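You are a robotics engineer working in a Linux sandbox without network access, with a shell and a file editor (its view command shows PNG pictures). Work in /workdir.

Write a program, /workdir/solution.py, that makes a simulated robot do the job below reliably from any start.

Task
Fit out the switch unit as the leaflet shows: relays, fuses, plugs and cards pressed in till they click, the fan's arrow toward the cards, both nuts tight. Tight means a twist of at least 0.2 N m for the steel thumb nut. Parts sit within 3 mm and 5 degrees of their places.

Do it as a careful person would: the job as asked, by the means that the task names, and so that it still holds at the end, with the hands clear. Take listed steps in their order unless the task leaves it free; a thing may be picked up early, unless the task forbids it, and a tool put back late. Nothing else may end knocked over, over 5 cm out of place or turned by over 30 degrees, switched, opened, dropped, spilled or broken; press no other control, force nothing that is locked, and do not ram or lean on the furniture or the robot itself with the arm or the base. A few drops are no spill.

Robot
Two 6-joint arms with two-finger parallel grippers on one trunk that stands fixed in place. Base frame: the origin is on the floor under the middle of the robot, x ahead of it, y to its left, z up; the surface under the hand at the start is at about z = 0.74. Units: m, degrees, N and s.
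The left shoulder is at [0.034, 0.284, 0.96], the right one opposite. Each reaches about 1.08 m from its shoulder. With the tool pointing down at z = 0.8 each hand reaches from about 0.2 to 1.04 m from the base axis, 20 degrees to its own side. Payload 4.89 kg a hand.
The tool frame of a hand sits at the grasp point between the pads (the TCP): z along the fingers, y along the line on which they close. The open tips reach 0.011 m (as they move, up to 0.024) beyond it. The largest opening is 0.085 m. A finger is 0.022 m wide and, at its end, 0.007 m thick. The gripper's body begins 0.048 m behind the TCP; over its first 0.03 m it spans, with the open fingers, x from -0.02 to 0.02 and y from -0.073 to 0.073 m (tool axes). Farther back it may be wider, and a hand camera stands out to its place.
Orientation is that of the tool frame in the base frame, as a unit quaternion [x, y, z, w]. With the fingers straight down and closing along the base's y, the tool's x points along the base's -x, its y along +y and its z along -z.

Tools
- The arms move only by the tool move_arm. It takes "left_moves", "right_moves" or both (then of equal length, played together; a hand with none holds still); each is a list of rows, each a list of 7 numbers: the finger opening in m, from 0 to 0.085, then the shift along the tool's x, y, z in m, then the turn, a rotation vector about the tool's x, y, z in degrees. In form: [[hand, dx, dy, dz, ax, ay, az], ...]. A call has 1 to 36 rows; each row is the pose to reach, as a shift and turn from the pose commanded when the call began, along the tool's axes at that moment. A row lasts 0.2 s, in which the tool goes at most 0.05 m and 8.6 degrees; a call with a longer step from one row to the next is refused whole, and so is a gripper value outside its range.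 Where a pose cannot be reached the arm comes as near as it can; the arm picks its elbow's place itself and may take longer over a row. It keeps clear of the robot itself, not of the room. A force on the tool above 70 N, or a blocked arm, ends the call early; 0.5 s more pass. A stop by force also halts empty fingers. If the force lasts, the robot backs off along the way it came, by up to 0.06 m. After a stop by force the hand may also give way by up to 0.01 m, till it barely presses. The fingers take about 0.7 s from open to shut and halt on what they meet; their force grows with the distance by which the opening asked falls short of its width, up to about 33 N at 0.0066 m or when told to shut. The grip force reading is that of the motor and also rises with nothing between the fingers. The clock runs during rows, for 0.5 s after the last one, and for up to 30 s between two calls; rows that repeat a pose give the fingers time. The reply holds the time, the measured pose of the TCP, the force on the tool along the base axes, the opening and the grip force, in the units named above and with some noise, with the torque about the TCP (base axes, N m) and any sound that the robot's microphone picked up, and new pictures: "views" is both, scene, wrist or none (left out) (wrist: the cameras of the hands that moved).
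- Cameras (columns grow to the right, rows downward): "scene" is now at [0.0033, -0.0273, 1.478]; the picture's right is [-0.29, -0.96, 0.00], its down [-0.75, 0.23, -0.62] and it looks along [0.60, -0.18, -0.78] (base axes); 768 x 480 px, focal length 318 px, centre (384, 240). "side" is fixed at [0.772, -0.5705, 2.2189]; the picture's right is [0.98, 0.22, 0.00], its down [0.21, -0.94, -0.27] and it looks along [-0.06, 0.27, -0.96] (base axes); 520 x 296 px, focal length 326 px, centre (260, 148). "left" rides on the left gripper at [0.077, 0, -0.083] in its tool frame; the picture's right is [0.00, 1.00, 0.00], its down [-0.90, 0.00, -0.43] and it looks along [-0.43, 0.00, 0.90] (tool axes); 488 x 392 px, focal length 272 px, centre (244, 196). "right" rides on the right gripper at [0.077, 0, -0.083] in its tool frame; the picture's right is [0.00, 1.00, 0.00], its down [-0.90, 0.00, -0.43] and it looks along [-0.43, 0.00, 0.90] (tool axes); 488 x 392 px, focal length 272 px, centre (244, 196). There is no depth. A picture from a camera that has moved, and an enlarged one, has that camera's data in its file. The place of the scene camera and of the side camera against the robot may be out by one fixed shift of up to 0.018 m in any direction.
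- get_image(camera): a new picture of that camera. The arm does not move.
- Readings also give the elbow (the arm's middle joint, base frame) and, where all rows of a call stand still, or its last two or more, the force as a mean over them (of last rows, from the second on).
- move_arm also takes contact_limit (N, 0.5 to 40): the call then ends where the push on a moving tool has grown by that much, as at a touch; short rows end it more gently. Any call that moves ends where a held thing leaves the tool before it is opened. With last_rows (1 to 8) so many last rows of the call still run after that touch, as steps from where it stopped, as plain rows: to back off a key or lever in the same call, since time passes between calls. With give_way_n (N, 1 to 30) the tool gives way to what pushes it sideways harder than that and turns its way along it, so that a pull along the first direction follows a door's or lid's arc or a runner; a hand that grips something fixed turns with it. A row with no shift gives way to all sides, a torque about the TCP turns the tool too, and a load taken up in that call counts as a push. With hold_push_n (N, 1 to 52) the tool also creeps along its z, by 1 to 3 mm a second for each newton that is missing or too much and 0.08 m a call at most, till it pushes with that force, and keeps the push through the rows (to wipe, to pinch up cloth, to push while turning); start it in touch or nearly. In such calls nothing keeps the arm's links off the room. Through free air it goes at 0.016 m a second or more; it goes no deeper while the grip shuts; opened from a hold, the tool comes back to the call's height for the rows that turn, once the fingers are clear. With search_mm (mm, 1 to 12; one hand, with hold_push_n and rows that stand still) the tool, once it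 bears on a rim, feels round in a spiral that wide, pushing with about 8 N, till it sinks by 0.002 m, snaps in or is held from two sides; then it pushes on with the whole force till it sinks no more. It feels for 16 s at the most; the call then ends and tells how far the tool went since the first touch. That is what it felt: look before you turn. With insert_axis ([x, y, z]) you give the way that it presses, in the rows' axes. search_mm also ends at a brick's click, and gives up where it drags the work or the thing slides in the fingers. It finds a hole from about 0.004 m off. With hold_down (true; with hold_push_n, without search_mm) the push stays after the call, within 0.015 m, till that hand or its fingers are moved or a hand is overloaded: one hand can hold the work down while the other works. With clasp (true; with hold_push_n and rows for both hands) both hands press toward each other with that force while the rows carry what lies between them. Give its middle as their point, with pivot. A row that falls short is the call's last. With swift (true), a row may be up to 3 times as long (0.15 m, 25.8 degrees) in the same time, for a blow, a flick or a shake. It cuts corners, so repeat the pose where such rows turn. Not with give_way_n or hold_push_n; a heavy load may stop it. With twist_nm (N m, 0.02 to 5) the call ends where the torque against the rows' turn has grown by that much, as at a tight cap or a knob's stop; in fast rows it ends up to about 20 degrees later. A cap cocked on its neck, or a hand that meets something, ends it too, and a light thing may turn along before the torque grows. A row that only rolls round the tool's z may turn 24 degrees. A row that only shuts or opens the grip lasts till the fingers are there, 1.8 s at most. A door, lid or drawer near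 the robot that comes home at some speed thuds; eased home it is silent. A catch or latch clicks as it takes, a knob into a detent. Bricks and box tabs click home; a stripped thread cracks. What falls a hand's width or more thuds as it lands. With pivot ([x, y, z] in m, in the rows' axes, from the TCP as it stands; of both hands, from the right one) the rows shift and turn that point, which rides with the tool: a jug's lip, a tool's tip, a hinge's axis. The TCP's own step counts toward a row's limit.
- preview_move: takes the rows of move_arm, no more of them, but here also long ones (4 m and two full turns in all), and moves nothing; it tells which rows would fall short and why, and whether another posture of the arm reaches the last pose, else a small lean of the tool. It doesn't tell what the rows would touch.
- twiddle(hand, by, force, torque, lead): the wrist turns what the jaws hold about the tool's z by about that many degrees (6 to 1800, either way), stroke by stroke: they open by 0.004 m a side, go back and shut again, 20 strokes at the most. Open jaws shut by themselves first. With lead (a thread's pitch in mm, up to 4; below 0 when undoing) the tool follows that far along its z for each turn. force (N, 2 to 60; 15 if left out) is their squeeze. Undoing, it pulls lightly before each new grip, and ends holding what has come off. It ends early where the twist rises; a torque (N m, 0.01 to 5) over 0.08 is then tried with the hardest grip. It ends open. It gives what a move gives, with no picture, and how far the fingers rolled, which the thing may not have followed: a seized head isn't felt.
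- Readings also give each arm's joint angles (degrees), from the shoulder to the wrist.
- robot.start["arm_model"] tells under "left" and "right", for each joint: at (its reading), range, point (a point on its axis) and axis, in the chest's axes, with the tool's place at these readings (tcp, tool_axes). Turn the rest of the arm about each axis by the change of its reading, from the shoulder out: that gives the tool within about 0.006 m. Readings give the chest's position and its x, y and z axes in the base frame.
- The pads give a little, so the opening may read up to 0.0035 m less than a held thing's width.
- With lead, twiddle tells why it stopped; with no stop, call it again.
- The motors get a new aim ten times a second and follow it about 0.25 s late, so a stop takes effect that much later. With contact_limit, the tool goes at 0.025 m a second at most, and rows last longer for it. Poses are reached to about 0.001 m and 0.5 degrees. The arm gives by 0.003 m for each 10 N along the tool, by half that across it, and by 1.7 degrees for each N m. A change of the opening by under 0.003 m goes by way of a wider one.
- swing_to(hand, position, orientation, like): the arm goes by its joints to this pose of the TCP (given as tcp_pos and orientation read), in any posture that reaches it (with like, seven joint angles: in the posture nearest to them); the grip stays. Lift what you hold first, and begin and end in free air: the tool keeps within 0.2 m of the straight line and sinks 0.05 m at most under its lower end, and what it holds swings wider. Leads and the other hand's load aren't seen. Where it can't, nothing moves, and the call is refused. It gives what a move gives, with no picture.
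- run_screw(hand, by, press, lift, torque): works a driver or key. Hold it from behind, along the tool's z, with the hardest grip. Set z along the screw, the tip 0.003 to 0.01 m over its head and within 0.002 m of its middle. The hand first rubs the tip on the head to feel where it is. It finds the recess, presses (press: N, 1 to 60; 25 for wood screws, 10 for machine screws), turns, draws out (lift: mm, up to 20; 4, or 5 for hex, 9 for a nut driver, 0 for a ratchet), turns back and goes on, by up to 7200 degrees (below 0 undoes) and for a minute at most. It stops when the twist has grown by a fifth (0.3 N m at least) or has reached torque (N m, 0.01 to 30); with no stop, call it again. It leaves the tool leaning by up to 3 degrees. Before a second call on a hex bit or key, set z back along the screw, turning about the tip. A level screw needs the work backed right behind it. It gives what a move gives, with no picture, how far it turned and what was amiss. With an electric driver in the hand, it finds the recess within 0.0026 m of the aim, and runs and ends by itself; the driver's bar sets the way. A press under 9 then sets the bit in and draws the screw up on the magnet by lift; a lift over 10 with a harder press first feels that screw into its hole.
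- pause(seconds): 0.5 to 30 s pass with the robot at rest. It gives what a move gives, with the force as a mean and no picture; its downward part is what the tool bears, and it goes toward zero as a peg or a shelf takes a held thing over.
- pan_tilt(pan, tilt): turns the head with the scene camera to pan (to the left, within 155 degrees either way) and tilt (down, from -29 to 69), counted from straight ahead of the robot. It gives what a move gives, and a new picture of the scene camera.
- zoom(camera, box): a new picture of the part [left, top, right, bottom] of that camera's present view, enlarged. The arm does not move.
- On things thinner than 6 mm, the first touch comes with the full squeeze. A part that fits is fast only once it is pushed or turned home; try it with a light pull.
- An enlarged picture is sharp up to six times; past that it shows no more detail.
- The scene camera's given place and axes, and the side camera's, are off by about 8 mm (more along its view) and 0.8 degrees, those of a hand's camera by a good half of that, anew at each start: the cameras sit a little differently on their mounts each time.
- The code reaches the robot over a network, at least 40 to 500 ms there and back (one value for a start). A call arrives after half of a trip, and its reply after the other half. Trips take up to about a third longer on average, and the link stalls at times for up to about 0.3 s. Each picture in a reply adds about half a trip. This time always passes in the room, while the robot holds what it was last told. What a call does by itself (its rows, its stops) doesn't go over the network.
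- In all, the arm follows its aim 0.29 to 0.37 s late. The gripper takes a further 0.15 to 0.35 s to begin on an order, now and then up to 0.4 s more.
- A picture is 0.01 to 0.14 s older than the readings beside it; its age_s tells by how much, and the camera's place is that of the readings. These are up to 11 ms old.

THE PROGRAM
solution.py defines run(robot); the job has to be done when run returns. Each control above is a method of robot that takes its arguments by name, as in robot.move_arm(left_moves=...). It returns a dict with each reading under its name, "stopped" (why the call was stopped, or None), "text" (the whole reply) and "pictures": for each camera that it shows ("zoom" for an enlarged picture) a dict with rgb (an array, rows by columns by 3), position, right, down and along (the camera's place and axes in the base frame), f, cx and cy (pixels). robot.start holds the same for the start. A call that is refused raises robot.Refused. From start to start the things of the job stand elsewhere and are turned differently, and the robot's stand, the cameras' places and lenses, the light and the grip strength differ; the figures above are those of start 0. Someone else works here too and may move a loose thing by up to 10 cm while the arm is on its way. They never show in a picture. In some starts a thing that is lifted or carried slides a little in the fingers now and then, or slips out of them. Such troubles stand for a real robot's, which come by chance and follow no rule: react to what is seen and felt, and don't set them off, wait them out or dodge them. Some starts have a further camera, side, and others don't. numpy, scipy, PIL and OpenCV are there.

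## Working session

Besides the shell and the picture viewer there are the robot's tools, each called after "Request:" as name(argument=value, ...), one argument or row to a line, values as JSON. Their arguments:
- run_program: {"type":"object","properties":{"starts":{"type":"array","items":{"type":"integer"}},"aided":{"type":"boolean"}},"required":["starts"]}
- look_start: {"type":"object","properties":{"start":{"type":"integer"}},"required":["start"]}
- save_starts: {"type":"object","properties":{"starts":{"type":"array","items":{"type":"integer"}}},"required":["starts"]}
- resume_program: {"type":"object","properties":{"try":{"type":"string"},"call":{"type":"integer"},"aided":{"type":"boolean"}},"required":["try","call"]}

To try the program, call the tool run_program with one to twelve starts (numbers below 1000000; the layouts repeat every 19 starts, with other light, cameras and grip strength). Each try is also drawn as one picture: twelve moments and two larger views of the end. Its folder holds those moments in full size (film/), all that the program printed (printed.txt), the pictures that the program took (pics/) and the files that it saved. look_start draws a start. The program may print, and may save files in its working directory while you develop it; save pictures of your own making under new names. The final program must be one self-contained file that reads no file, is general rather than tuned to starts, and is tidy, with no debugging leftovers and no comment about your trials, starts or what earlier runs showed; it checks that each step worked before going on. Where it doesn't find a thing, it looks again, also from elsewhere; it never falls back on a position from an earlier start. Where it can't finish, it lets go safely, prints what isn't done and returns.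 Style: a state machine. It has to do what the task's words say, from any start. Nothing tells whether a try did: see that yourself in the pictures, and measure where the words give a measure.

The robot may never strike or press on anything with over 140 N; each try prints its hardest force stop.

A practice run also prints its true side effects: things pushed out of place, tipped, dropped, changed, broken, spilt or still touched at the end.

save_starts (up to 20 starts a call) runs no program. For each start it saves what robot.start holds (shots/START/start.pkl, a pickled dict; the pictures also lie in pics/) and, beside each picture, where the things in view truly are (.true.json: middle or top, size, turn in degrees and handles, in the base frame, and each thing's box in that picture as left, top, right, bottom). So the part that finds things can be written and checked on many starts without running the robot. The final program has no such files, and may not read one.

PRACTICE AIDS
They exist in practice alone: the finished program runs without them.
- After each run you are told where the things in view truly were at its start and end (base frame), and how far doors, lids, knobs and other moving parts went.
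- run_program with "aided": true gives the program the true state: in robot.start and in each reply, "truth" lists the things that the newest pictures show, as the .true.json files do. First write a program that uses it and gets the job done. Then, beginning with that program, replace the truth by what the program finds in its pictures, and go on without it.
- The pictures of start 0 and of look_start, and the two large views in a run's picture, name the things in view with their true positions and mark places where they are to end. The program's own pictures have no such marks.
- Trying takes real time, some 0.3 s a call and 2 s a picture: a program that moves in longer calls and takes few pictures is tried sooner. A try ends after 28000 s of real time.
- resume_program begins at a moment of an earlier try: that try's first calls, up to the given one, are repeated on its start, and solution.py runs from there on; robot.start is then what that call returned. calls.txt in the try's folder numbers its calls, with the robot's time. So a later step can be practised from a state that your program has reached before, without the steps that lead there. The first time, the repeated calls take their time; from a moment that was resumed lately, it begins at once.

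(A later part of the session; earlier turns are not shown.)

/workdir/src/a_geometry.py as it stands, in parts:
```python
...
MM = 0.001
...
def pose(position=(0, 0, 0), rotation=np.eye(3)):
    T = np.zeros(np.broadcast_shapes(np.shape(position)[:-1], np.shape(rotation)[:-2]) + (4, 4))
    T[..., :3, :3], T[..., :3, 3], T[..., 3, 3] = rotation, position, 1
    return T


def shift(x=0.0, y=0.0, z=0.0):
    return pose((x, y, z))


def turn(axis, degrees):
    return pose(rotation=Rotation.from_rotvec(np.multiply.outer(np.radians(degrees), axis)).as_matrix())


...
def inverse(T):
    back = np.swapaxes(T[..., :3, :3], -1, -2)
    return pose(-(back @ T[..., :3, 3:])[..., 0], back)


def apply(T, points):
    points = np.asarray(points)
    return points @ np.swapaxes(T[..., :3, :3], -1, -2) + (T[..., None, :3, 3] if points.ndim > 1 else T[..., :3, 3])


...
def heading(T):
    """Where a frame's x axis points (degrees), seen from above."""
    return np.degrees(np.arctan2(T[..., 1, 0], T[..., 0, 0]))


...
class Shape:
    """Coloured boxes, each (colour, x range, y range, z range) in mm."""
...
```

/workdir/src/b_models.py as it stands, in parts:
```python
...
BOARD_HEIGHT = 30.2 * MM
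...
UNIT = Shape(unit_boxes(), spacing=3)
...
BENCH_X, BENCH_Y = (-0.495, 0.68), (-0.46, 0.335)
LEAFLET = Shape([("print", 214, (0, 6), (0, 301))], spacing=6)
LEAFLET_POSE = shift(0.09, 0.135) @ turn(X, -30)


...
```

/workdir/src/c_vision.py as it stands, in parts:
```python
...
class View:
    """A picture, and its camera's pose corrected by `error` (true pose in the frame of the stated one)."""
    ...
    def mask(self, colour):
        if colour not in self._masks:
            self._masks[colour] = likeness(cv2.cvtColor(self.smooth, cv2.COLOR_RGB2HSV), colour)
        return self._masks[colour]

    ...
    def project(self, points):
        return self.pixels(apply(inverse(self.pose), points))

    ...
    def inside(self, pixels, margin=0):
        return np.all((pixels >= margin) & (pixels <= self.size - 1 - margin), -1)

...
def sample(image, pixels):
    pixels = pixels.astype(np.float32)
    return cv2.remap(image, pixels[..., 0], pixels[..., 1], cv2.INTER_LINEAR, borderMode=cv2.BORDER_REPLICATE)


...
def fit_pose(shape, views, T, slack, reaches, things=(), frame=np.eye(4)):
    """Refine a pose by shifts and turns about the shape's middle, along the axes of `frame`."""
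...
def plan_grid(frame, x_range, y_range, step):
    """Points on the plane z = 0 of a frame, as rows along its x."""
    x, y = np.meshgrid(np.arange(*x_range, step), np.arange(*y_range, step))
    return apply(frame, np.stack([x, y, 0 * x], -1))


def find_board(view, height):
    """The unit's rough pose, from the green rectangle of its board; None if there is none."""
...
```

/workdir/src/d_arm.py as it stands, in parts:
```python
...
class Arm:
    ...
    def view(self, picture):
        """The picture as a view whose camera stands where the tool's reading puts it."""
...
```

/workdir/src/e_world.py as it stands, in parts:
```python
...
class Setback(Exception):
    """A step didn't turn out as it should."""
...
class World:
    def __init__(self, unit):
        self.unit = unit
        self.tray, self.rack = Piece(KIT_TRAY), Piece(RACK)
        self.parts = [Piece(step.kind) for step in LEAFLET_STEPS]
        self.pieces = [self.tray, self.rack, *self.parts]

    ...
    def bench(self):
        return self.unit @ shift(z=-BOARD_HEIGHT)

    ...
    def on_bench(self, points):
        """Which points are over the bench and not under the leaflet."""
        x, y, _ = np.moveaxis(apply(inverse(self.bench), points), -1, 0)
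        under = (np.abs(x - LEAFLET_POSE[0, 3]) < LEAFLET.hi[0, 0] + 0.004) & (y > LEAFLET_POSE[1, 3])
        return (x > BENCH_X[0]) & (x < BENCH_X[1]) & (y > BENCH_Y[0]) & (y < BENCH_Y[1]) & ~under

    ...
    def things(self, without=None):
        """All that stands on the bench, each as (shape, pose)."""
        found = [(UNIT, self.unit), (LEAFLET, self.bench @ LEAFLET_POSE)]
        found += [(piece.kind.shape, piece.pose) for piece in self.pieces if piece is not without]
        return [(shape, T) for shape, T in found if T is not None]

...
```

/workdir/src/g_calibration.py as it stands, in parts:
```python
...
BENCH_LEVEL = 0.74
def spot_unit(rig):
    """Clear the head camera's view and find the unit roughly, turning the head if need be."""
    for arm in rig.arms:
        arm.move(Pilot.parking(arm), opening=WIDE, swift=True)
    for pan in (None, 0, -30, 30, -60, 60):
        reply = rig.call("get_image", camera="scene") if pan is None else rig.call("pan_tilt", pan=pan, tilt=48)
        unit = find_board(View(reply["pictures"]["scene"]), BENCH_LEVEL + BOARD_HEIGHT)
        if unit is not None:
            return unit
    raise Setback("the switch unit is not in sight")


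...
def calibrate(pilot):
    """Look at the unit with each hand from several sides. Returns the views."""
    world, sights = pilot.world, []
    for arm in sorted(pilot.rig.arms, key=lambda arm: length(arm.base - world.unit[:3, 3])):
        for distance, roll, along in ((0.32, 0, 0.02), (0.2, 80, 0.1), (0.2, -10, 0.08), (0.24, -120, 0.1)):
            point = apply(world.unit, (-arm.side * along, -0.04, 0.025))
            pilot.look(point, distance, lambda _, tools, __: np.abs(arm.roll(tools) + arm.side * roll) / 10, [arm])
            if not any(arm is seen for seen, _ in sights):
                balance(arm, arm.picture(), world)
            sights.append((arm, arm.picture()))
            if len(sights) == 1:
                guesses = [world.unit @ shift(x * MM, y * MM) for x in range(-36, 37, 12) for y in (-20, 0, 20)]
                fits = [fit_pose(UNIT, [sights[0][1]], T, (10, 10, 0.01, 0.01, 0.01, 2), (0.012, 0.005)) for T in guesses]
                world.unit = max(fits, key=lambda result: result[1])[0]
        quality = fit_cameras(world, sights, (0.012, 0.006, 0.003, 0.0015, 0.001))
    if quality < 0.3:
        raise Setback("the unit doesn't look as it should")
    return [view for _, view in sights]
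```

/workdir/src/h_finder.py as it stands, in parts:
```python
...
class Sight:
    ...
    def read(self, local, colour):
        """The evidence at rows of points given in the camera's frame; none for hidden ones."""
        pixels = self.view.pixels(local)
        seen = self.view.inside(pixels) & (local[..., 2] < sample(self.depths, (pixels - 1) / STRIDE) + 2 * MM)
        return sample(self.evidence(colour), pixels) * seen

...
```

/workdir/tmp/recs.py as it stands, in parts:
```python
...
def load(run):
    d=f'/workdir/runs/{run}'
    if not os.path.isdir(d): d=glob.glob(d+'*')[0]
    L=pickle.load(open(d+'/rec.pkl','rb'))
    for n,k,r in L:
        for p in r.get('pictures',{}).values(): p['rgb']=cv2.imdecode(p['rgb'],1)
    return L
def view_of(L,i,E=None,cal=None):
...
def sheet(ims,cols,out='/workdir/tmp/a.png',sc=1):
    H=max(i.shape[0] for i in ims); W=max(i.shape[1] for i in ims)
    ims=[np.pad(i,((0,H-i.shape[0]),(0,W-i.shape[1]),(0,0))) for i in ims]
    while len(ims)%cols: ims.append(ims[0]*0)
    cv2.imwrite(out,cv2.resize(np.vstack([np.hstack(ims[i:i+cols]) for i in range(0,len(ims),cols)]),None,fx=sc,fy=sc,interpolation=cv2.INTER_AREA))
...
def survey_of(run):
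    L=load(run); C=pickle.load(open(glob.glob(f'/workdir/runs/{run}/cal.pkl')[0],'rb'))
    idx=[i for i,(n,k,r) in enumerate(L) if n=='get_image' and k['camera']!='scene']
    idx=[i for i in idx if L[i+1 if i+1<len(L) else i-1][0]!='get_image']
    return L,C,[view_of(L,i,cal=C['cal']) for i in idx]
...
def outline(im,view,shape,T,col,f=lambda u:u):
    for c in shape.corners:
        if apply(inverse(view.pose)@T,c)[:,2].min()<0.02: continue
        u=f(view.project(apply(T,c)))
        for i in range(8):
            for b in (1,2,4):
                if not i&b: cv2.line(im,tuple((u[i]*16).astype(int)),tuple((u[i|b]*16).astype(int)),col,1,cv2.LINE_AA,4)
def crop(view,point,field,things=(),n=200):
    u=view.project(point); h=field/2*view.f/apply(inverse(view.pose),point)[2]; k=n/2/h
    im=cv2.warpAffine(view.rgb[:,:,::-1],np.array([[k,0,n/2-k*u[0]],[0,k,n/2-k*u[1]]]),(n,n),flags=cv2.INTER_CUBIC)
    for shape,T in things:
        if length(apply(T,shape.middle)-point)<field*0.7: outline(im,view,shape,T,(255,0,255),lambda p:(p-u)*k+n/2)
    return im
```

```bash
cd /workdir && cat dev/rec.py dev/s2.py dev/dry.py tmp/recs.py tmp/t2.py tmp/tab.py; ls runs; free -m; nproc
```

```text
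import pickle as _pk, time as _tm
class Rec:
    """development only: records all calls"""
    def __init__(s,robot):
        s._r=robot; s.start=robot.start; s.Refused=robot.Refused; s.log=[('start',{},robot.start)]; s.n=0
    def __getattr__(s,name):
        def f(**k):
            s.n+=1
            t=_tm.time(); r=getattr(s._r,name)(**k); s.log.append((name,k,{**r,'real':_tm.time()-t,'wall':_tm.time()})); return r
        return f
    def save(s):
        out=[]
        for n,k,r in s.log:
            r=dict(r); r['pictures']={c:{**p,'rgb':cv2.imencode('.png',np.asarray(p['rgb']))[1]} for c,p in r.get('pictures',{}).items()}
            out.append((n,k,r))
        _pk.dump(out,open('rec.pkl','wb'))
def rep(tag,a,r=None,U=None):
    r=r or a.rig.reading; T=a.pose if U is None else inverse(U)@a.pose
    extra={k:v for k,v in r.items() if not k.startswith(('left_','right_','chest','head','left j','right j','stopped in')) and k not in('text','pictures','time_s','truth') and v is not None}
    if 'stopped' in extra: extra['stopped']=extra['stopped'].split(';')[0].replace('stopped in ','')[:90]
    print(f"[{a.rig.robot.n}] {tag}: p {np.round(T[:3,3]*1000,1)} F {np.round(a.force,1)} w {a.width*1000:.1f} g {a.read('grasp_force')}",extra or '')
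def snap(a,name,point=None,field=None):
    v=a.picture(point,field); cv2.imwrite(name+'.png',v.rgb[:,:,::-1]); return v
def scene_snap(rig,name,point,half=64):
    p=rig.robot.start['pictures']['scene']; v=View(p); u=v.project(np.array(point))
    r=rig.call('zoom',camera='scene',box=[float(u[0]-half),float(u[1]-half*0.625),float(u[0]+half),float(u[1]+half*0.625)])
    cv2.imwrite(name+'.png',r['pictures']['zoom']['rgb'][:,:,::-1])
def run(robot):
    r=Rec(robot)
    try: main(r)
    finally: r.save()
def log(colour,point,best,matches,n): pass
def main(robot):
    rig=Rig(robot); world=World(spot_unit(rig)); pilot=Pilot(rig,world); scout=Scout(pilot)
    views=calibrate(pilot)
    print('unit',world.unit[:3,3].round(4),'t',rig.reading['time_s'])
    views+=list(scout.sweep(0.28,views))
    print(len(views),'t',rig.reading['time_s'])
    discover(world,views)
    print('missing',[p.kind.name for p in world.pieces if p.missing],'t',rig.reading['time_s'])
    C=dict(unit=world.unit,cal={a.name:(a.camera_error,a.gains) for a in rig.arms},found=[(p.kind.name,p.pose) for p in world.pieces],shots={})
    todo=[p for p in world.parts if p.loose]
    while todo:
        here=pilot.active.pose[:3,3]; s=pilot.active.side
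        todo.sort(key=lambda p:length(p.pose[:3,3]-here)+(0.3 if (p.pose[1,3]-world.unit[1,3])*s<0 else 0)); p=todo.pop(0)
        try:
            v=scout.close_up(p); i=robot.n; scout.close_up(p,unlike=[v]); C['shots'][world.pieces.index(p)]=(i,robot.n)
        except Setback as e: print(p.kind.name,e)
    print('t',rig.reading['time_s'])
    _pk.dump(C,open('cal.pkl','wb'))
# kinematic dry run with blank pictures, to catch crashes
import sys,time
exec(open('/workdir/tmp/recs.py').read())
for _f in sorted(glob.glob('/workdir/src/[e-z]_*.py')): exec(open(_f).read())
class Dry:
    Refused=type('Refused',(Exception,),{})
    def __init__(s,n):
        s.start=pickle.load(open(f'/workdir/shots/{n}/start.pkl','rb')); s.r={k:v for k,v in s.start.items()}; s.t=0; s.log=[]
    def move_arm(s,**k):
        s.r=dict(s.r); s.r['stopped']=None
        for h in('left','right'):
            rows=k.get(h+'_moves')
            if not rows: continue
            T=pose(s.r[h+'_tcp_pos'],Rotation.from_quat(s.r[h+'_orientation']).as_matrix()); prev=np.eye(4); f=3 if k.get('swift') else 1
            assert len(rows)<=36
            for r in rows:
                S=nudge([*r[1:4],*np.radians(r[4:])]); d,a=gap_between(prev,S); assert d<=0.05*f and a<=8.6*f,(d,a); prev=S
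            T=T@S; s.r[h+'_tcp_pos']=T[:3,3].tolist(); s.r[h+'_orientation']=Rotation.from_matrix(T[:3,:3]).as_quat().tolist(); s.r[h+'_grip_width']=rows[-1][0]
            s.t+=0.2*len(rows)+0.8; s.r['time_s']=round(s.t,1); s.log.append((h,len(rows),T[:3,3].round(3)))
        return s.r
    def get_image(s,camera): 
        p=dict(s.start['pictures'][camera])
        if camera!='scene':
            T=pose(s.r[camera+'_tcp_pos'],Rotation.from_quat(s.r[camera+'_orientation']).as_matrix())@CAMERA_MOUNT
            p.update(position=T[:3,3],right=T[:3,0],down=T[:3,1],along=T[:3,2],rgb=p['rgb']*0+100)
        return {'pictures':{camera:p}}
import pickle,glob,sys,os
for _f in sorted(glob.glob('/workdir/src/[a-z]_*.py')): exec(open(_f).read())
class _R:
    def __init__(s,start): s.start=start
def load(run):
    d=f'/workdir/runs/{run}'
    if not os.path.isdir(d): d=glob.glob(d+'*')[0]
    L=pickle.load(open(d+'/rec.pkl','rb'))
    for n,k,r in L:
        for p in r.get('pictures',{}).values(): p['rgb']=cv2.imdecode(p['rgb'],1)
    return L
def view_of(L,i,E=None,cal=None):
    rig=Rig(_R(L[0][2]))
    for n,k,r in L[:i+1]:
        if 'left_tcp_pos' in r: rig.reading=r
    n,k,r=L[i]; cam=k.get('camera','scene'); p=r['pictures'].get('zoom',r['pictures'].get(cam))
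    if cam in('left','right'):
        a=getattr(rig,cam)
        if E is not None: a.camera_error=E
        if cal is not None: a.camera_error,a.gains=cal[cam]
        return a.view(p)
    return View(p)
def draw(view,shape,T,things=(),im=None):
    im=view.rgb[:,:,::-1].copy() if im is None else im; e=Edges(view,shape,T,0.001,things)
    if len(e.index):
        m,w=e.pull(np.zeros(len(e.index)),0.0003)
        for p,ww in zip(e.start,w): cv2.circle(im,tuple(np.round(p*16).astype(int)),12,(0,255,0) if ww>0.5 else (255,0,255),-1,cv2.LINE_AA,4)
    return im
def sheet(ims,cols,out='/workdir/tmp/a.png',sc=1):
    H=max(i.shape[0] for i in ims); W=max(i.shape[1] for i in ims)
    ims=[np.pad(i,((0,H-i.shape[0]),(0,W-i.shape[1]),(0,0))) for i in ims]
    while len(ims)%cols: ims.append(ims[0]*0)
    cv2.imwrite(out,cv2.resize(np.vstack([np.hstack(ims[i:i+cols]) for i in range(0,len(ims),cols)]),None,fx=sc,fy=sc,interpolation=cv2.INTER_AREA))
class Replay:
    Refused=type('Refused',(Exception,),{})
    def __init__(s,L): s.L=L; s.start=L[0][2]; s.i=0
    def __getattr__(s,name):
        def f(**k):
            s.i+=1; n,kk,r=s.L[s.i]; assert n==name,(s.i,n,name); return r
        return f
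def survey_of(run):
    L=load(run); C=pickle.load(open(glob.glob(f'/workdir/runs/{run}/cal.pkl')[0],'rb'))
    idx=[i for i,(n,k,r) in enumerate(L) if n=='get_image' and k['camera']!='scene']
    idx=[i for i in idx if L[i+1 if i+1<len(L) else i-1][0]!='get_image']
    return L,C,[view_of(L,i,cal=C['cal']) for i in idx]
def truth_of(L):
    T={}
    for n,k,r in L:
        tr=r.get('truth') or []
        if isinstance(tr,dict): tr=[t for v in tr.values() for t in (v['things'] if isinstance(v,dict) else v)]
        for t in tr: T[(t['name'],tuple(np.round(t['centre'],2)))]=t
    return list(T.values())
def outline(im,view,shape,T,col,f=lambda u:u):
    for c in shape.corners:
        if apply(inverse(view.pose)@T,c)[:,2].min()<0.02: continue
        u=f(view.project(apply(T,c)))
        for i in range(8):
            for b in (1,2,4):
                if not i&b: cv2.line(im,tuple((u[i]*16).astype(int)),tuple((u[i|b]*16).astype(int)),col,1,cv2.LINE_AA,4)
def crop(view,point,field,things=(),n=200):
    u=view.project(point); h=field/2*view.f/apply(inverse(view.pose),point)[2]; k=n/2/h
    im=cv2.warpAffine(view.rgb[:,:,::-1],np.array([[k,0,n/2-k*u[0]],[0,k,n/2-k*u[1]]]),(n,n),flags=cv2.INTER_CUBIC)
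    for shape,T in things:
        if length(apply(T,shape.middle)-point)<field*0.7: outline(im,view,shape,T,(255,0,255),lambda p:(p-u)*k+n/2)
    return im
import time,sys
exec(open('/workdir/tmp/recs.py').read())
def log(colour,point,best,matches,n):
    q=best.quality
    if best.kind is None: return print('  ',colour,'none')
    print(f"  {colour} {(apply(inverse(W.bench),point)*1000).round()} n{n} -> {best.kind.name} a{best.area:.0f} p{best.purity:.2f} q{q:.2f} flat={is_flat(best.kind,best.pose,W.level)} |",[(m.kind.name,int(m.area)) for m in matches[:4]],f'{time.time()-t0:.1f}')
def outline(im,view,shape,T,col):
    for c in shape.corners:
        if apply(inverse(view.pose)@T,c)[:,2].min()<0.02: continue
        u=view.project(apply(T,c))
        for i in range(8):
            for b in (1,2,4):
                if not i&b: cv2.line(im,tuple((u[i]*16).astype(int)),tuple((u[i|b]*16).astype(int)),col,1,cv2.LINE_AA,4)
for s in sys.argv[1:]:
    L,C,V=survey_of('011_start'+s); W=World(C['unit']); t0=time.time()
    discover(W,V)
    print(s,'missing',[p.kind.name for p in W.pieces if p.pose is None],time.time()-t0)
    for t in truth_of(L):
        c=np.array(t['centre']); P=min((p for p in W.parts if p.pose is not None),key=lambda p:length(apply(p.pose,p.kind.shape.middle)-c))
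        e=(apply(P.pose,P.kind.shape.middle)-c)*1000; tilt=angle_of(P.pose[2,2]); yaw=np.degrees(np.arctan2(P.pose[1,0],P.pose[0,0]))
        bad=length(e)>2.5 or abs(tilt-t['tilt'])>5 or (t['tilt']<5 and abs(wrap((yaw-t['yaw'])*(2 if P.kind is FILTER else len(P.kind.twins[:2]))))>8) or P.kind.name.split()[0] not in t['name'].split()
        if bad: print('  BAD',t['name'],P.kind.name,e.round(1),round(tilt),t['tilt'],round(yaw),t['yaw'])
    pickle.dump([(p.kind.name,p.pose) for p in W.pieces],open(f'/workdir/tmp/found{s}.pkl','wb'))
ims=[]
for v in V[-12:]:
    im=v.rgb[:,:,::-1].copy()
    for p in W.pieces:
        if p.pose is not None: outline(im,v,p.kind.shape,p.pose,(255,0,255))
    ims.append(im)
sheet(ims,4)
import json,glob,collections,pickle
sizes=collections.defaultdict(set)
for s in range(19):
    th={}
    for f in glob.glob(f'shots/{s}/pics/*.true.json'):
        for t in json.load(open(f))['things']:
            th[(t['name'],tuple(t['centre']))]=t
            sizes[t['name']].add(tuple(t['size']))
            ex=set(t)-{'name','centre','size','yaw','tilt','foot_top_z','box'}
            if ex: print(ex)
    def ab(n): 
        w=n.split(); return w[0][:3]+'_'+w[-1][:3]
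    st=pickle.load(open(f'shots/{s}/start.pkl','rb'))
    print(s,list(st['pictures']),' | '.join(f"{ab(t['name'])} {t['centre'][0]:.2f},{t['centre'][1]:.2f},{t['centre'][2]:.3f} y{t['yaw']:.0f} t{t['tilt']}" for k,t in sorted(th.items(),key=lambda k:k[0][0].split()[-1])))
print(dict(sizes))
002_start0
003_start1
003_start1005
003_start12
003_start19
003_start2
003_start3
003_start38
003_start7
004_start4
005_start4
006_start4
007_start4
008_start4
009_start4
010_start4
011_start0
011_start1
011_start10
011_start11
011_start12
011_start13
011_start16
011_start17
011_start18
011_start2
011_start6
011_start8
012_start19
012_start20
012_start22
012_start23
012_start24
012_start25
012_start26
012_start28
012_start30
012_start31
012_start33
012_start34
               total        used        free      shared  buff/cache   available
Mem:            3984         311        3734          13         125        3673
Swap:              0           0           0
2
```

```bash
cd /workdir && ls runs/012_start25 runs/012_start31 | head -60; cat runs/012_start25/printed.txt | tail -5; cat runs/012_start30/printed.txt | tail; tail -3 runs/012_start25/calls.txt; tail -3 runs/012_start30/calls.txt
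cat > tmp/u1.py <<'E'
exec(open('/workdir/tmp/recs.py').read())
L=load('012_start31'); C=pickle.load(open('/workdir/runs/012_start31/cal.pkl','rb'))
W=World(C['unit'])
for i in range(42,54):
    n,k,r=L[i]
    if n=='move_arm':
        h='left' if 'left_moves' in k else 'right'
        T=pose(r[h+'_tcp_pos'],Rotation.from_quat(r[h+'_orientation']).as_matrix())
        print(i,h,len(k[h+'_moves']),apply(inverse(W.bench),T[:3,3]).round(3),r[h+'_joint angles'],r[h+'_force'],r['stopped'],r[h+'_elbow'])
        if i in(44,50,51): print(r['text'][:600])
    else: print(i,n,k)
E
python3 tmp/u1.py
```

```text
runs/012_start25:
calls.txt
film
film.png
pics
printed.txt
solution.py

runs/012_start31:
cal.pkl
calls.txt
film
film.png
pics
printed.txt
rec.pkl
solution.py
unit [0.6552 0.0488 0.7704] t 42.3
27 t 113.7
missing ['nut', 'nut'] t 113.7
unit [ 0.655  -0.001   0.7701] t 36.6
26 t 91.1
missing ['long plug'] t 91.1
62 113.7 s move_arm
63 114.0 s get_image
64 137.8 s move_arm
89 143.8 s zoom
90 146.8 s move_arm
91 146.9 s zoom
42 get_image {'camera': 'left'}
43 left 10 [ 0.333 -0.315  0.174] [65.1, 45.7, 0.0, 72.0, 139.4, 118.5, -125.9] [0.3, -0.2, -0.2] None [0.1843, 0.1413, 1.2599]
44 left 4 [ 0.334 -0.316  0.175] [65.1, 45.6, 0.0, 72.4, 140.2, 118.2, -127.0] [-0.1, 0.1, 0.0] None [0.1839, 0.1414, 1.2576]
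time_s: 58.8
left_tcp_pos: [0.3891, -0.3346, 0.9139]
left_orientation: [0.951, -0.053, 0.301, 0.038]
left_force: [-0.1, 0.1, 0.0]
left_wrist_torque: [-0.02, 0.03, -0.01]
left_grip_width: 0.0855
left_grasp_force: 0.2
left_joint angles: [65.1, 45.6, 0.0, 72.4, 140.2, 118.2, -127.0]
left_elbow: [0.1839, 0.1414, 1.2576]
left hand out of reach, approached as far as the arm can: row 1 (row 1: the arm would meet the other arm; short by 0.029 m and 12.0 degrees)
right_tcp_pos: [0.3627, -0.6239, 1.1212]
right_orientation: [0.464, 0.886, 0.001, 0.002]
right_force: [0.1, 0.0, -1.0]
right_wrist_torque: [0
45 left 7 [ 0.364 -0.053  0.167] [45.3, 61.6, 0.0, 48.1, 149.4, 90.5, -149.7] [0.1, -0.5, 0.5] None [0.3199, 0.1486, 1.1619]
46 get_image {'camera': 'left'}
47 left 25 [-0.627 -0.34   0.372] [-55.8, -20.6, 0.0, 111.2, 90.6, 89.5, -0.5] [0.2, 0.6, -0.1] None [-0.0178, 0.2942, 1.3558]
48 right 14 [0.411 0.19  0.265] [-4.7, 52.2, 0.0, 35.1, 88.2, 103.8, -64.5] [0.0, 0.6, 0.3] None [0.3956, -0.4368, 1.2195]
49 get_image {'camera': 'right'}
50 right 7 [0.428 0.219 0.199] [-11.4, 43.8, 0.0, 69.9, 140.0, 83.3, -157.7] [17.4, -2.5, 32.3] None [0.3499, -0.4721, 1.2689]
time_s: 72.5
left_tcp_pos: [0.3646, 0.6269, 1.1115]
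left_orientation: [-0.463, 0.886, -0.003, 0.001]
left_force: [0.3, 0.2, -0.2]
left_wrist_torque: [0.01, 0.03, -0.01]
left_grip_width: 0.0855
left_grasp_force: 0.1
left_joint angles: [-55.7, -20.6, 0.0, 111.2, 90.6, 89.6, -0.5]
left_elbow: [-0.0178, 0.2942, 1.3558]
right_tcp_pos: [0.9241, -0.4293, 0.938]
right_orientation: [0.934, -0.27, 0.22, -0.078]
right_force: [17.4, -2.5, 32.3]
right_wrist_torque: [1.81, 1.57, -1.02]
right_grip_width: 0.0856
right_grasp_force: 1.3
right_joint angles: [-11.4, 43.8, 0.0, 69.9, 140.0, 83.3, -157.7]
right_elb
51 right 8 [ 0.483 -0.081  0.154] [-9.5, 27.2, 0.0, 94.8, 107.1, 115.4, -82.4] [-0.2, 0.0, 0.1] None [0.2531, -0.4455, 1.3383]
time_s: 75.1
left_tcp_pos: [0.365, 0.6265, 1.1116]
left_orientation: [-0.463, 0.886, -0.003, 0.001]
left_force: [0.1, -0.5, 0.1]
left_wrist_torque: [-0.03, 0.02, 0.0]
left_grip_width: 0.0855
left_grasp_force: 0.1
left_joint angles: [-55.7, -20.6, 0.0, 111.2, 90.6, 89.6, -0.5]
left_elbow: [-0.0178, 0.2942, 1.3558]
right_tcp_pos: [0.6239, -0.4838, 0.8929]
right_orientation: [-0.598, 0.761, -0.06, -0.245]
right_force: [-0.2, 0.0, 0.1]
right_wrist_torque: [0.03, 0.0, 0.02]
right_grip_width: 0.0851
right_grasp_force: 0.1
right_joint angles: [-9.5, 27.2, 0.0, 94.8, 107.1, 115.4, -82.4]
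right_elbow: 
52 right 6 [ 0.54  -0.295  0.18 ] [-23.5, -0.3, 0.0, 126.8, 115.4, 115.9, -95.8] [0.6, 0.2, -0.1] None [0.0613, -0.4129, 1.3855]
53 get_image {'camera': 'right'}
```

```bash
cd /workdir && cat > tmp/u1.py <<'E'
exec(open('/workdir/tmp/recs.py').read())
import re
L=load('012_start31'); C=pickle.load(open('/workdir/runs/012_start31/cal.pkl','rb'))
W=World(C['unit'])
for i in (44,50,51):
    print(i,[l for l in L[i][2]['text'].split('\n') if ':' not in l[:22] or 'reach' in l])
print(L[44][2].keys())
v=view_of(L,49,cal=C['cal']); im=v.rgb[:,:,::-1].copy(); outline(im,v,LEAFLET,W.bench@LEAFLET_POSE,(255,0,255))
p=L[0][2]['pictures']; ims=[im]
for c in ('side','scene'):
    if c in p:
        v=View(p[c]); im=v.rgb[:,:,::-1].copy(); outline(im,v,LEAFLET,W.bench@LEAFLET_POSE,(255,0,255)); ims.append(im)
sheet(ims,2)
# all 'out of reach' notes in run 012
import collections
for s in (19,20,22,23,24,26,28,31,33):
    L=pickle.load(open(f'/workdir/runs/012_start{s}/rec.pkl','rb'))
    for i,(n,k,r) in enumerate(L):
        for l in r.get('text','').split('\n'):
            if 'reach' in l or 'short' in l: 
                h='left' if 'left_moves' in k else 'right'; print(s,i,r[h+'_tcp_pos'],r[h+'_joint angles'],l[55:200])
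E
python3 tmp/u1.py; ls runs/012_start31/film
```

```text
44 ['left hand out of reach, approached as far as the arm can: row 1 (row 1: the arm would meet the other arm; short by 0.029 m and 12.0 degrees)', "left joints allow a turn about the tool's z of: [40.0, -170.0]"]
50 ["right joints allow a turn about the tool's z of: [330.0, -10.0]"]
51 ["right joints allow a turn about the tool's z of: [250.0, -90.0]"]
dict_keys(['stopped', 'text', 'time_s', 'left_tcp_pos', 'left_orientation', 'left_force', 'left_wrist_torque', 'left_grip_width', 'left_grasp_force', 'left_joint angles', 'left_elbow', 'left hand out of reach, approached as far as the arm can', 'right_tcp_pos', 'right_orientation', 'right_force', 'right_wrist_torque', 'right_grip_width', 'right_grasp_force', 'right_joint angles', 'right_elbow', "left joints allow a turn about the tool's z of", 'chest position', 'chest axes', 'head pan, tilt', 'truth', 'pictures', 'real', 'wall'])
22 33 [0.293, -0.2648, 0.9192] [54.4, 28.6, 0.0, 97.6, 146.3, 71.9, 106.1] n: row 7 (row 7: the arm would meet the other arm; short by 0.024 m and 4.0 degrees)
22 34 [0.2949, -0.268, 0.9188] [54.4, 29.1, 0.0, 97.0, 146.0, 71.7, 106.8] n: row 1 (row 1: the arm would meet the other arm; short by 0.034 m and 6.0 degrees)
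28 43 [0.3549, -0.2685, 0.9132] [64.7, 36.5, 0.0, 88.8, 147.7, 116.1, -128.1] n: row 6 (row 6: the arm would meet the other arm; short by 0.01 m and 1.0 degrees)
28 44 [0.3549, -0.2684, 0.9132] [64.7, 36.4, 0.0, 88.9, 148.1, 116.0, -128.2] n: row 1 (row 1: the arm would meet the other arm; short by 0.037 m and 12.0 degrees)
31 43 [0.3899, -0.334, 0.9137] [65.1, 45.7, 0.0, 72.0, 139.4, 118.5, -125.9] n: row 7 (row 7: the arm would meet the other arm; short by 0.019 m and 2.0 degrees)
31 44 [0.3891, -0.3346, 0.9139] [65.1, 45.6, 0.0, 72.4, 140.2, 118.2, -127.0] n: row 1 (row 1: the arm would meet the other arm; short by 0.029 m and 12.0 degrees)
33 118 [0.4719, 0.4042, 0.9169] [63.2, 61.8, 0.0, 41.2, 123.4, 122.6, -153.1] an: row 3 (row 3: the arm would meet the other arm; short by 0.006 m and 2.0 degrees)
00_0s.png
01_7s.png
02_30s.png
03_44s.png
04_55s.png
05_73s.png
06_104s.png
07_123s.png
08_140s.png
09_155s.png
10_185s.png
11_198s.png
```

View /workdir/tmp/a.png

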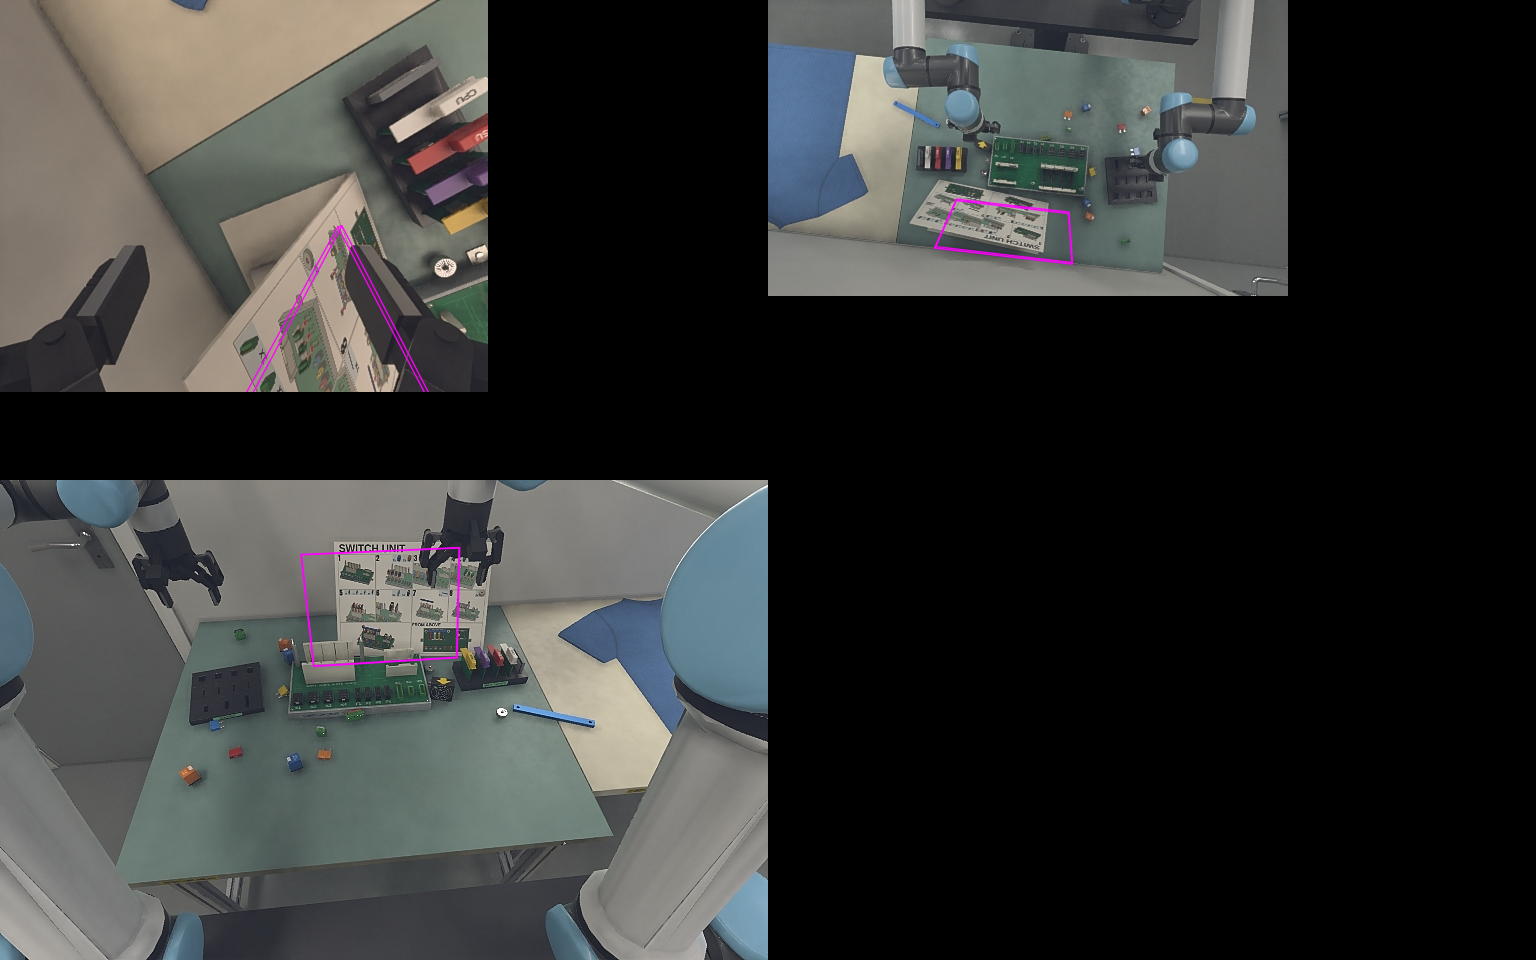

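```bash
cd /workdir && cat > tmp/u2.py <<'E'
exec(open('/workdir/tmp/recs.py').read())
ims=[]
for s in range(19):
    st=pickle.load(open(f'/workdir/shots/{s}/start.pkl','rb'))
    v=View(st['pictures']['scene']); U=find_board(v,0.7702)
    im=v.rgb[:,:,::-1].copy()
    if U is not None:
        W=World(U); outline(im,v,LEAFLET,W.bench@LEAFLET_POSE,(255,0,255))
        ims.append(crop(v,apply(W.bench,(0.09,0.18,0.1)),0.9,n=300)); 
        v.rgb=im[:,:,::-1]; ims[-1]=crop(v,apply(W.bench,(0.09,0.18,0.1)),0.9,n=300)
    else: ims.append(cv2.resize(im,(300,188)))
    cv2.putText(ims[-1],str(s),(5,20),0,0.7,(0,255,255),2)
sheet(ims,5)
E
python3 tmp/u2.py
```

```text
(no output)
```

View /workdir/tmp/a.png

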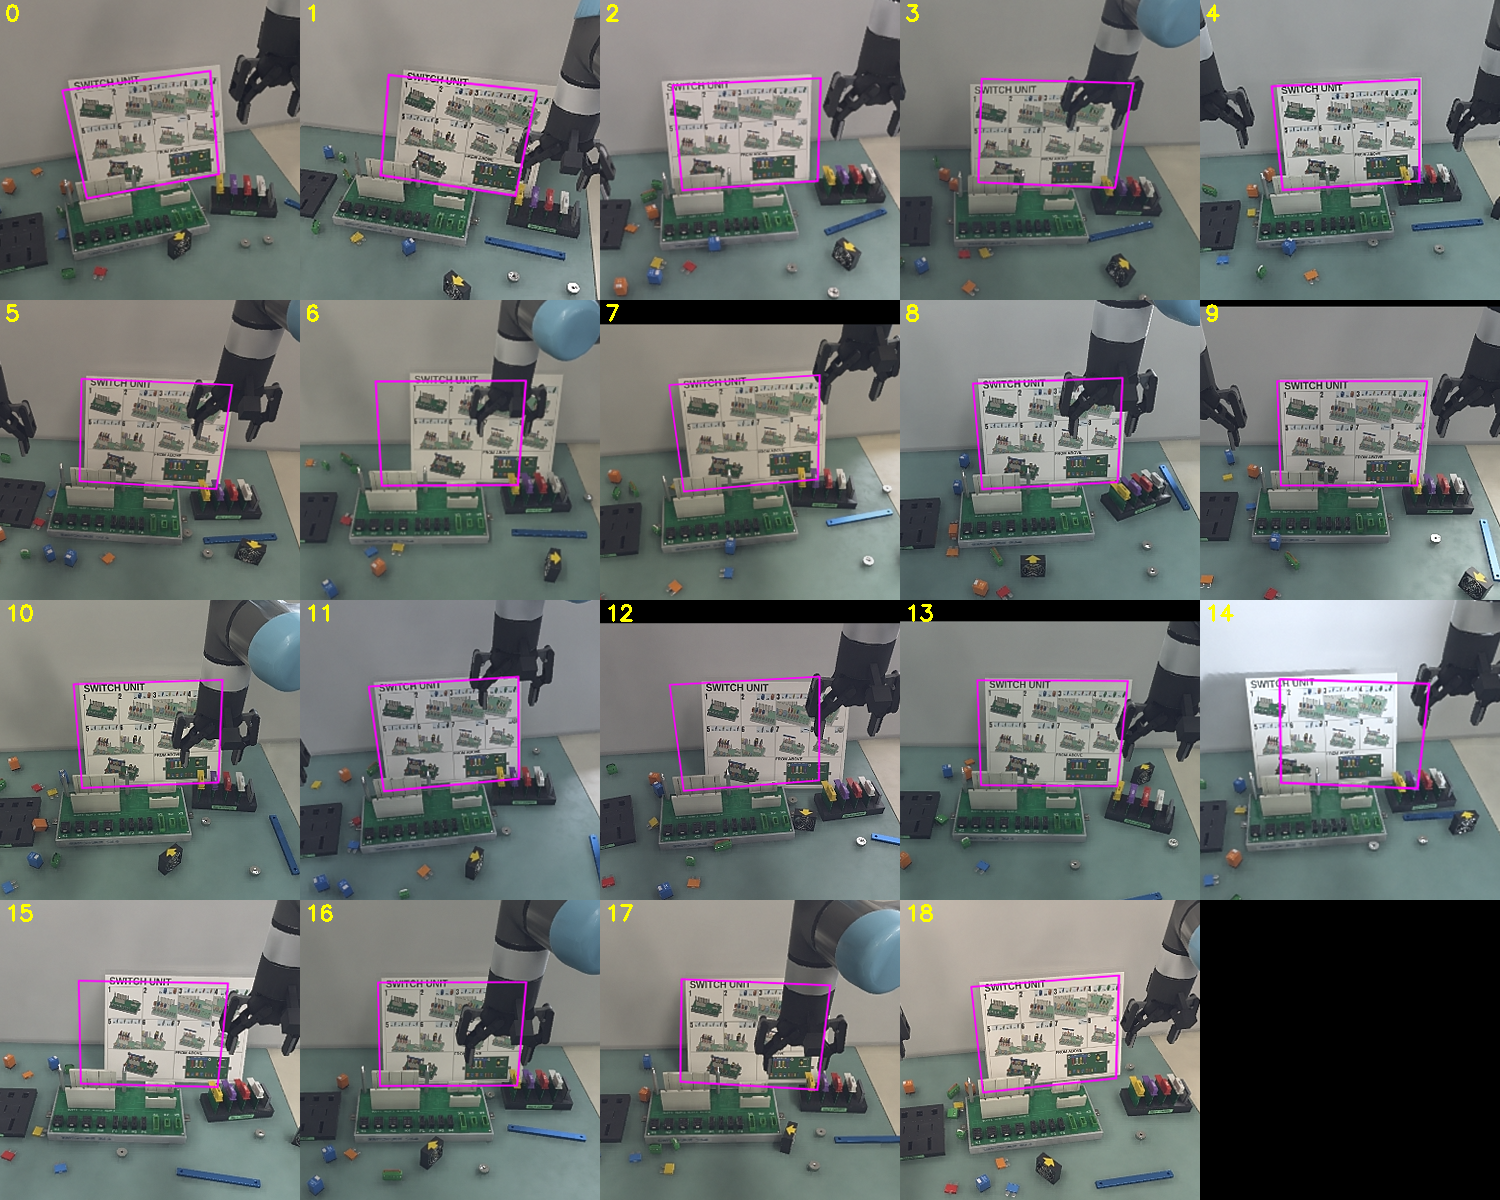

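```bash
cd /workdir && cat > tmp/u3.py <<'E'
exec(open('/workdir/tmp/recs.py').read())
L,C,V=survey_of('012_start23'); W=World(C['unit']); T=W.bench@LEAFLET_POSE
S=Shape([("white",214,(0,6),(0,301))],spacing=6)
head=[view_of(L,i) for i,(n,k,r) in enumerate(L) if n=='get_image' and k['camera']=='scene'][0]
T,q=fit_pose(S,V,T,(20,20,0.01,0.01,0.01,5),(0.02,0.01,0.005),[(UNIT,W.unit)])
print((inverse(W.bench)@T).round(3),q)
x,z=np.meshgrid(np.arange(-240,240,1.),np.arange(320,-20,-1.)); P=apply(T,np.stack([x,0*x,z],-1)*MM)
U=find_board(head,0.7702); head.pose=W.unit@inverse(U)@head.pose
sc=[v.inside(v.project(P)).mean() for v in V]
ims=[]
for v in [head]+[V[i] for i in np.argsort(sc)[::-1][:2]]:
    im=(sample(v.smooth,v.project(P))[:,:,::-1]*255).clip(0,255).astype(np.uint8); ims.append(im)
    ims.append(np.repeat((sample(v.mask('board'),v.project(P))*255).astype(np.uint8)[...,None],3,2))
for im in ims:
    for a in range(-200,201,50): cv2.putText(im,str(a),(a+228,10),0,0.35,(0,0,255)); cv2.line(im,(a+240,12),(a+240,18),(0,0,255))
    for a in range(0,301,50): cv2.putText(im,str(a),(0,323-a),0,0.35,(0,0,255)); cv2.line(im,(20,320-a),(26,320-a),(0,0,255))
sheet(ims,2)
E
python3 tmp/u3.py
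```

```text
[[ 1.     0.018  0.011  0.097]
 [-0.021  0.866  0.5    0.142]
 [ 0.    -0.5    0.866  0.   ]
 [ 0.     0.     0.     1.   ]] 0.3648213666995525
```

View /workdir/tmp/a.png

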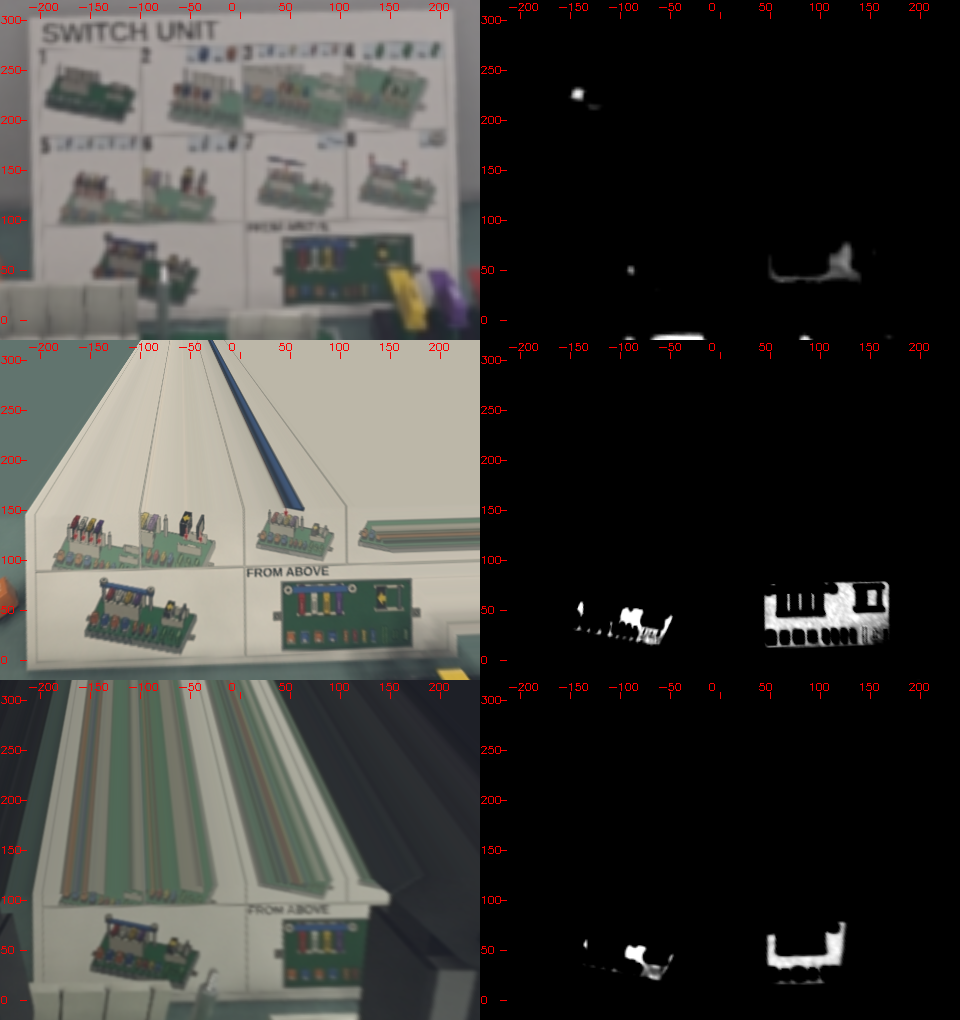

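```bash
cd /workdir && python3 - <<'E'
import re
p='src/b_models.py'; s=open(p).read()
s=s.replace('''LEAFLET = Shape([("print", 214, (0, 6), (0, 301))], spacing=6)
LEAFLET_POSE = shift(0.09, 0.135) @ turn(X, -30)
''','''
# The leaflet leans back on its stand, somewhere behind the unit. Its drawings, as x and z ranges.
LEAFLET = Shape([("print", 218, (-2, 8), (0, 305)), ("print", 200, (8, 130), (0, 280))])
LEAFLET_LEAN = turn(X, -30)
DRAWINGS = [((-192, -108), (205, 245)), ((-198, -30), (282, 296)), ((-75, 180), (192, 245)), ((-180, -28), (100, 132)),
            ((18, 92), (110, 138)), ((122, 195), (110, 138)), ((-150, -45), (22, 68)), ((42, 172), (12, 80))]
''')
open(p,'w').write(s)
p='src/e_world.py'; s=open(p).read()
s=s.replace('''        self.unit = unit
''','''        self.unit = unit
        self.leaflet = shift(0.09, 0.135)
''')
s=s.replace('''        under = (np.abs(x - LEAFLET_POSE[0, 3]) < LEAFLET.hi[0, 0] + 0.004) & (y > LEAFLET_POSE[1, 3])
''','''        across, behind, _ = np.moveaxis(apply(inverse(self.bench @ self.leaflet), points), -1, 0)
        under = (np.abs(across) < LEAFLET.hi[0, 0]) & (behind > 0)
''')
s=s.replace("(LEAFLET, self.bench @ LEAFLET_POSE)","(LEAFLET, self.bench @ self.leaflet @ LEAFLET_LEAN)")
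open(p,'w').write(s)
p='src/g_calibration.py'; s=open(p).read()
s=s.replace('''        unit = find_board(View(reply["pictures"]["scene"]), BENCH_LEVEL + BOARD_HEIGHT)
        if unit is not None:
            return unit
    raise Setback("the switch unit is not in sight")
''','''        view = View(reply["pictures"]["scene"])
        unit = find_board(view, BENCH_LEVEL + BOARD_HEIGHT)
        if unit is not None:
            return unit, view
    raise Setback("the switch unit is not in sight")


def locate_leaflet(world, view):
    """Slide the pattern of the leaflet's drawings over the head camera's view till it fits."""
    points = plan_grid(turn(X, 90), (-0.205, 0.21), (0.035, 0.3), 6 * MM).reshape(-1, 3)
    pattern = np.any([np.all((points[:, ::2] > lo) & (points[:, ::2] < hi), 1) for lo, hi in map(spans, DRAWINGS)], 0)
    pattern = pattern - pattern.mean()
    darkness = -cv2.GaussianBlur(view.smooth.mean(2), (0, 0), 1)
    for scale, count in ((1, 9), (0.5, 2), (0.25, 2), (0.12, 2), (0.06, 2)):
        steps = np.array(list(itertools.product(range(-count, count + 1), range(-4, 5), range(-4, 5)))) * scale
        trials = world.leaflet @ pose(steps * (0.018, 0.012, 0)) @ turn(Z, steps[:, 2] * 4.0)
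        seen = sample(darkness, view.project(apply(world.bench @ trials @ LEAFLET_LEAN, points)))
        world.leaflet = trials[np.argmax(seen @ pattern / (seen.std(1) + 0.02))]
''')
s=s.replace("for x in range(-36, 37, 12) for y in (-20, 0, 20)]","for x in range(-48, 49, 12) for y in range(-60, 61, 15)]")
open(p,'w').write(s)
E
cat > tmp/u4.py <<'E'
exec(open('/workdir/tmp/recs.py').read())
import time
x,z=np.meshgrid(np.arange(-240,240,1.),np.arange(330,-30,-1.)); ims=[]
for s in (19,20,22,23,24,26,28,31,33):
    L=load(f'012_start{s}'); C=pickle.load(open(f'/workdir/runs/012_start{s}/cal.pkl','rb'))
    head=[view_of(L,i) for i,(n,k,r) in enumerate(L[:6]) if n=='get_image' and k['camera']=='scene'][0]
    U=find_board(head,0.7702); W=World(U); t=time.time(); locate_leaflet(W,head); a=W.leaflet; t=time.time()-t
    U2,q=fit_pose(UNIT,[head],U,(15,15,15,0.7,0.7,1),(0.008,0.005,0.003))
    head.pose=C['unit']@inverse(U2)@head.pose; W=World(C['unit']); locate_leaflet(W,head)
    print(s,(a[:2,3]*1000).round(),heading(a).round(1),(W.leaflet[:2,3]*1000).round(),heading(W.leaflet).round(1),((U2-U)[:3,3]*1000).round(),round(q,2),round(t,1))
    P=apply(W.bench@W.leaflet@LEAFLET_LEAN,np.stack([x,0*x,z],-1)*MM)
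    im=sample(head.smooth,head.project(P))[:,:,::-1]; ims.append(im/np.percentile(im,80)*200)
    if s in (31,23,20):
        L,C,V=survey_of(f'012_start{s}'); sc=[v.inside(v.project(P)).mean() for v in V]
        for i in np.argsort(sc)[::-1][:1]: globals().setdefault('ex',[]).append(sample(V[i].smooth,V[i].project(P))[:,:,::-1]*255)
ims=[np.mean(ims,0)]+ex
ims=[i.clip(0,255).astype(np.uint8).copy() for i in ims]
for im in ims:
    for (a,b),(c,d) in DRAWINGS+[((-214,214),(0,301))]: cv2.rectangle(im,(a+240,330-c),(b+240,330-d),(255,0,255))
sheet(ims,2)
E
python3 tmp/u4.py
```

```text
19 [103. 132.] -2.2 [103. 135.] -2.0 [ 2. -0. -3.] 0.46 0.7
20 [124. 134.] -2.7 [124. 138.] -2.5 [ 3.  1. -3.] 0.55 0.4
22 [ 83. 133.] -1.0 [ 81. 127.] -0.8 [-11.   2.  13.] 0.6 0.5
23 [ 99. 145.] 0.2 [ 99. 144.] 0.2 [-3. -0.  3.] 0.48 0.4
24 [ 97. 138.] -0.3 [ 97. 139.] -0.3 [-1.  0.  1.] 0.56 0.6
26 [110. 152.] -1.0 [109. 150.] -1.0 [-3.  0.  4.] 0.53 0.6
28 [ 99. 118.] 1.8 [ 99. 125.] 0.8 [ 13.  -0. -14.] 0.55 0.5
31 [159. 125.] -6.5 [155. 117.] -6.5 [-14.   0.  14.] 0.59 0.4
33 [ 45. 136.] -1.5 [ 45. 148.] -1.2 [ 12.  -1. -14.] 0.48 0.4
```

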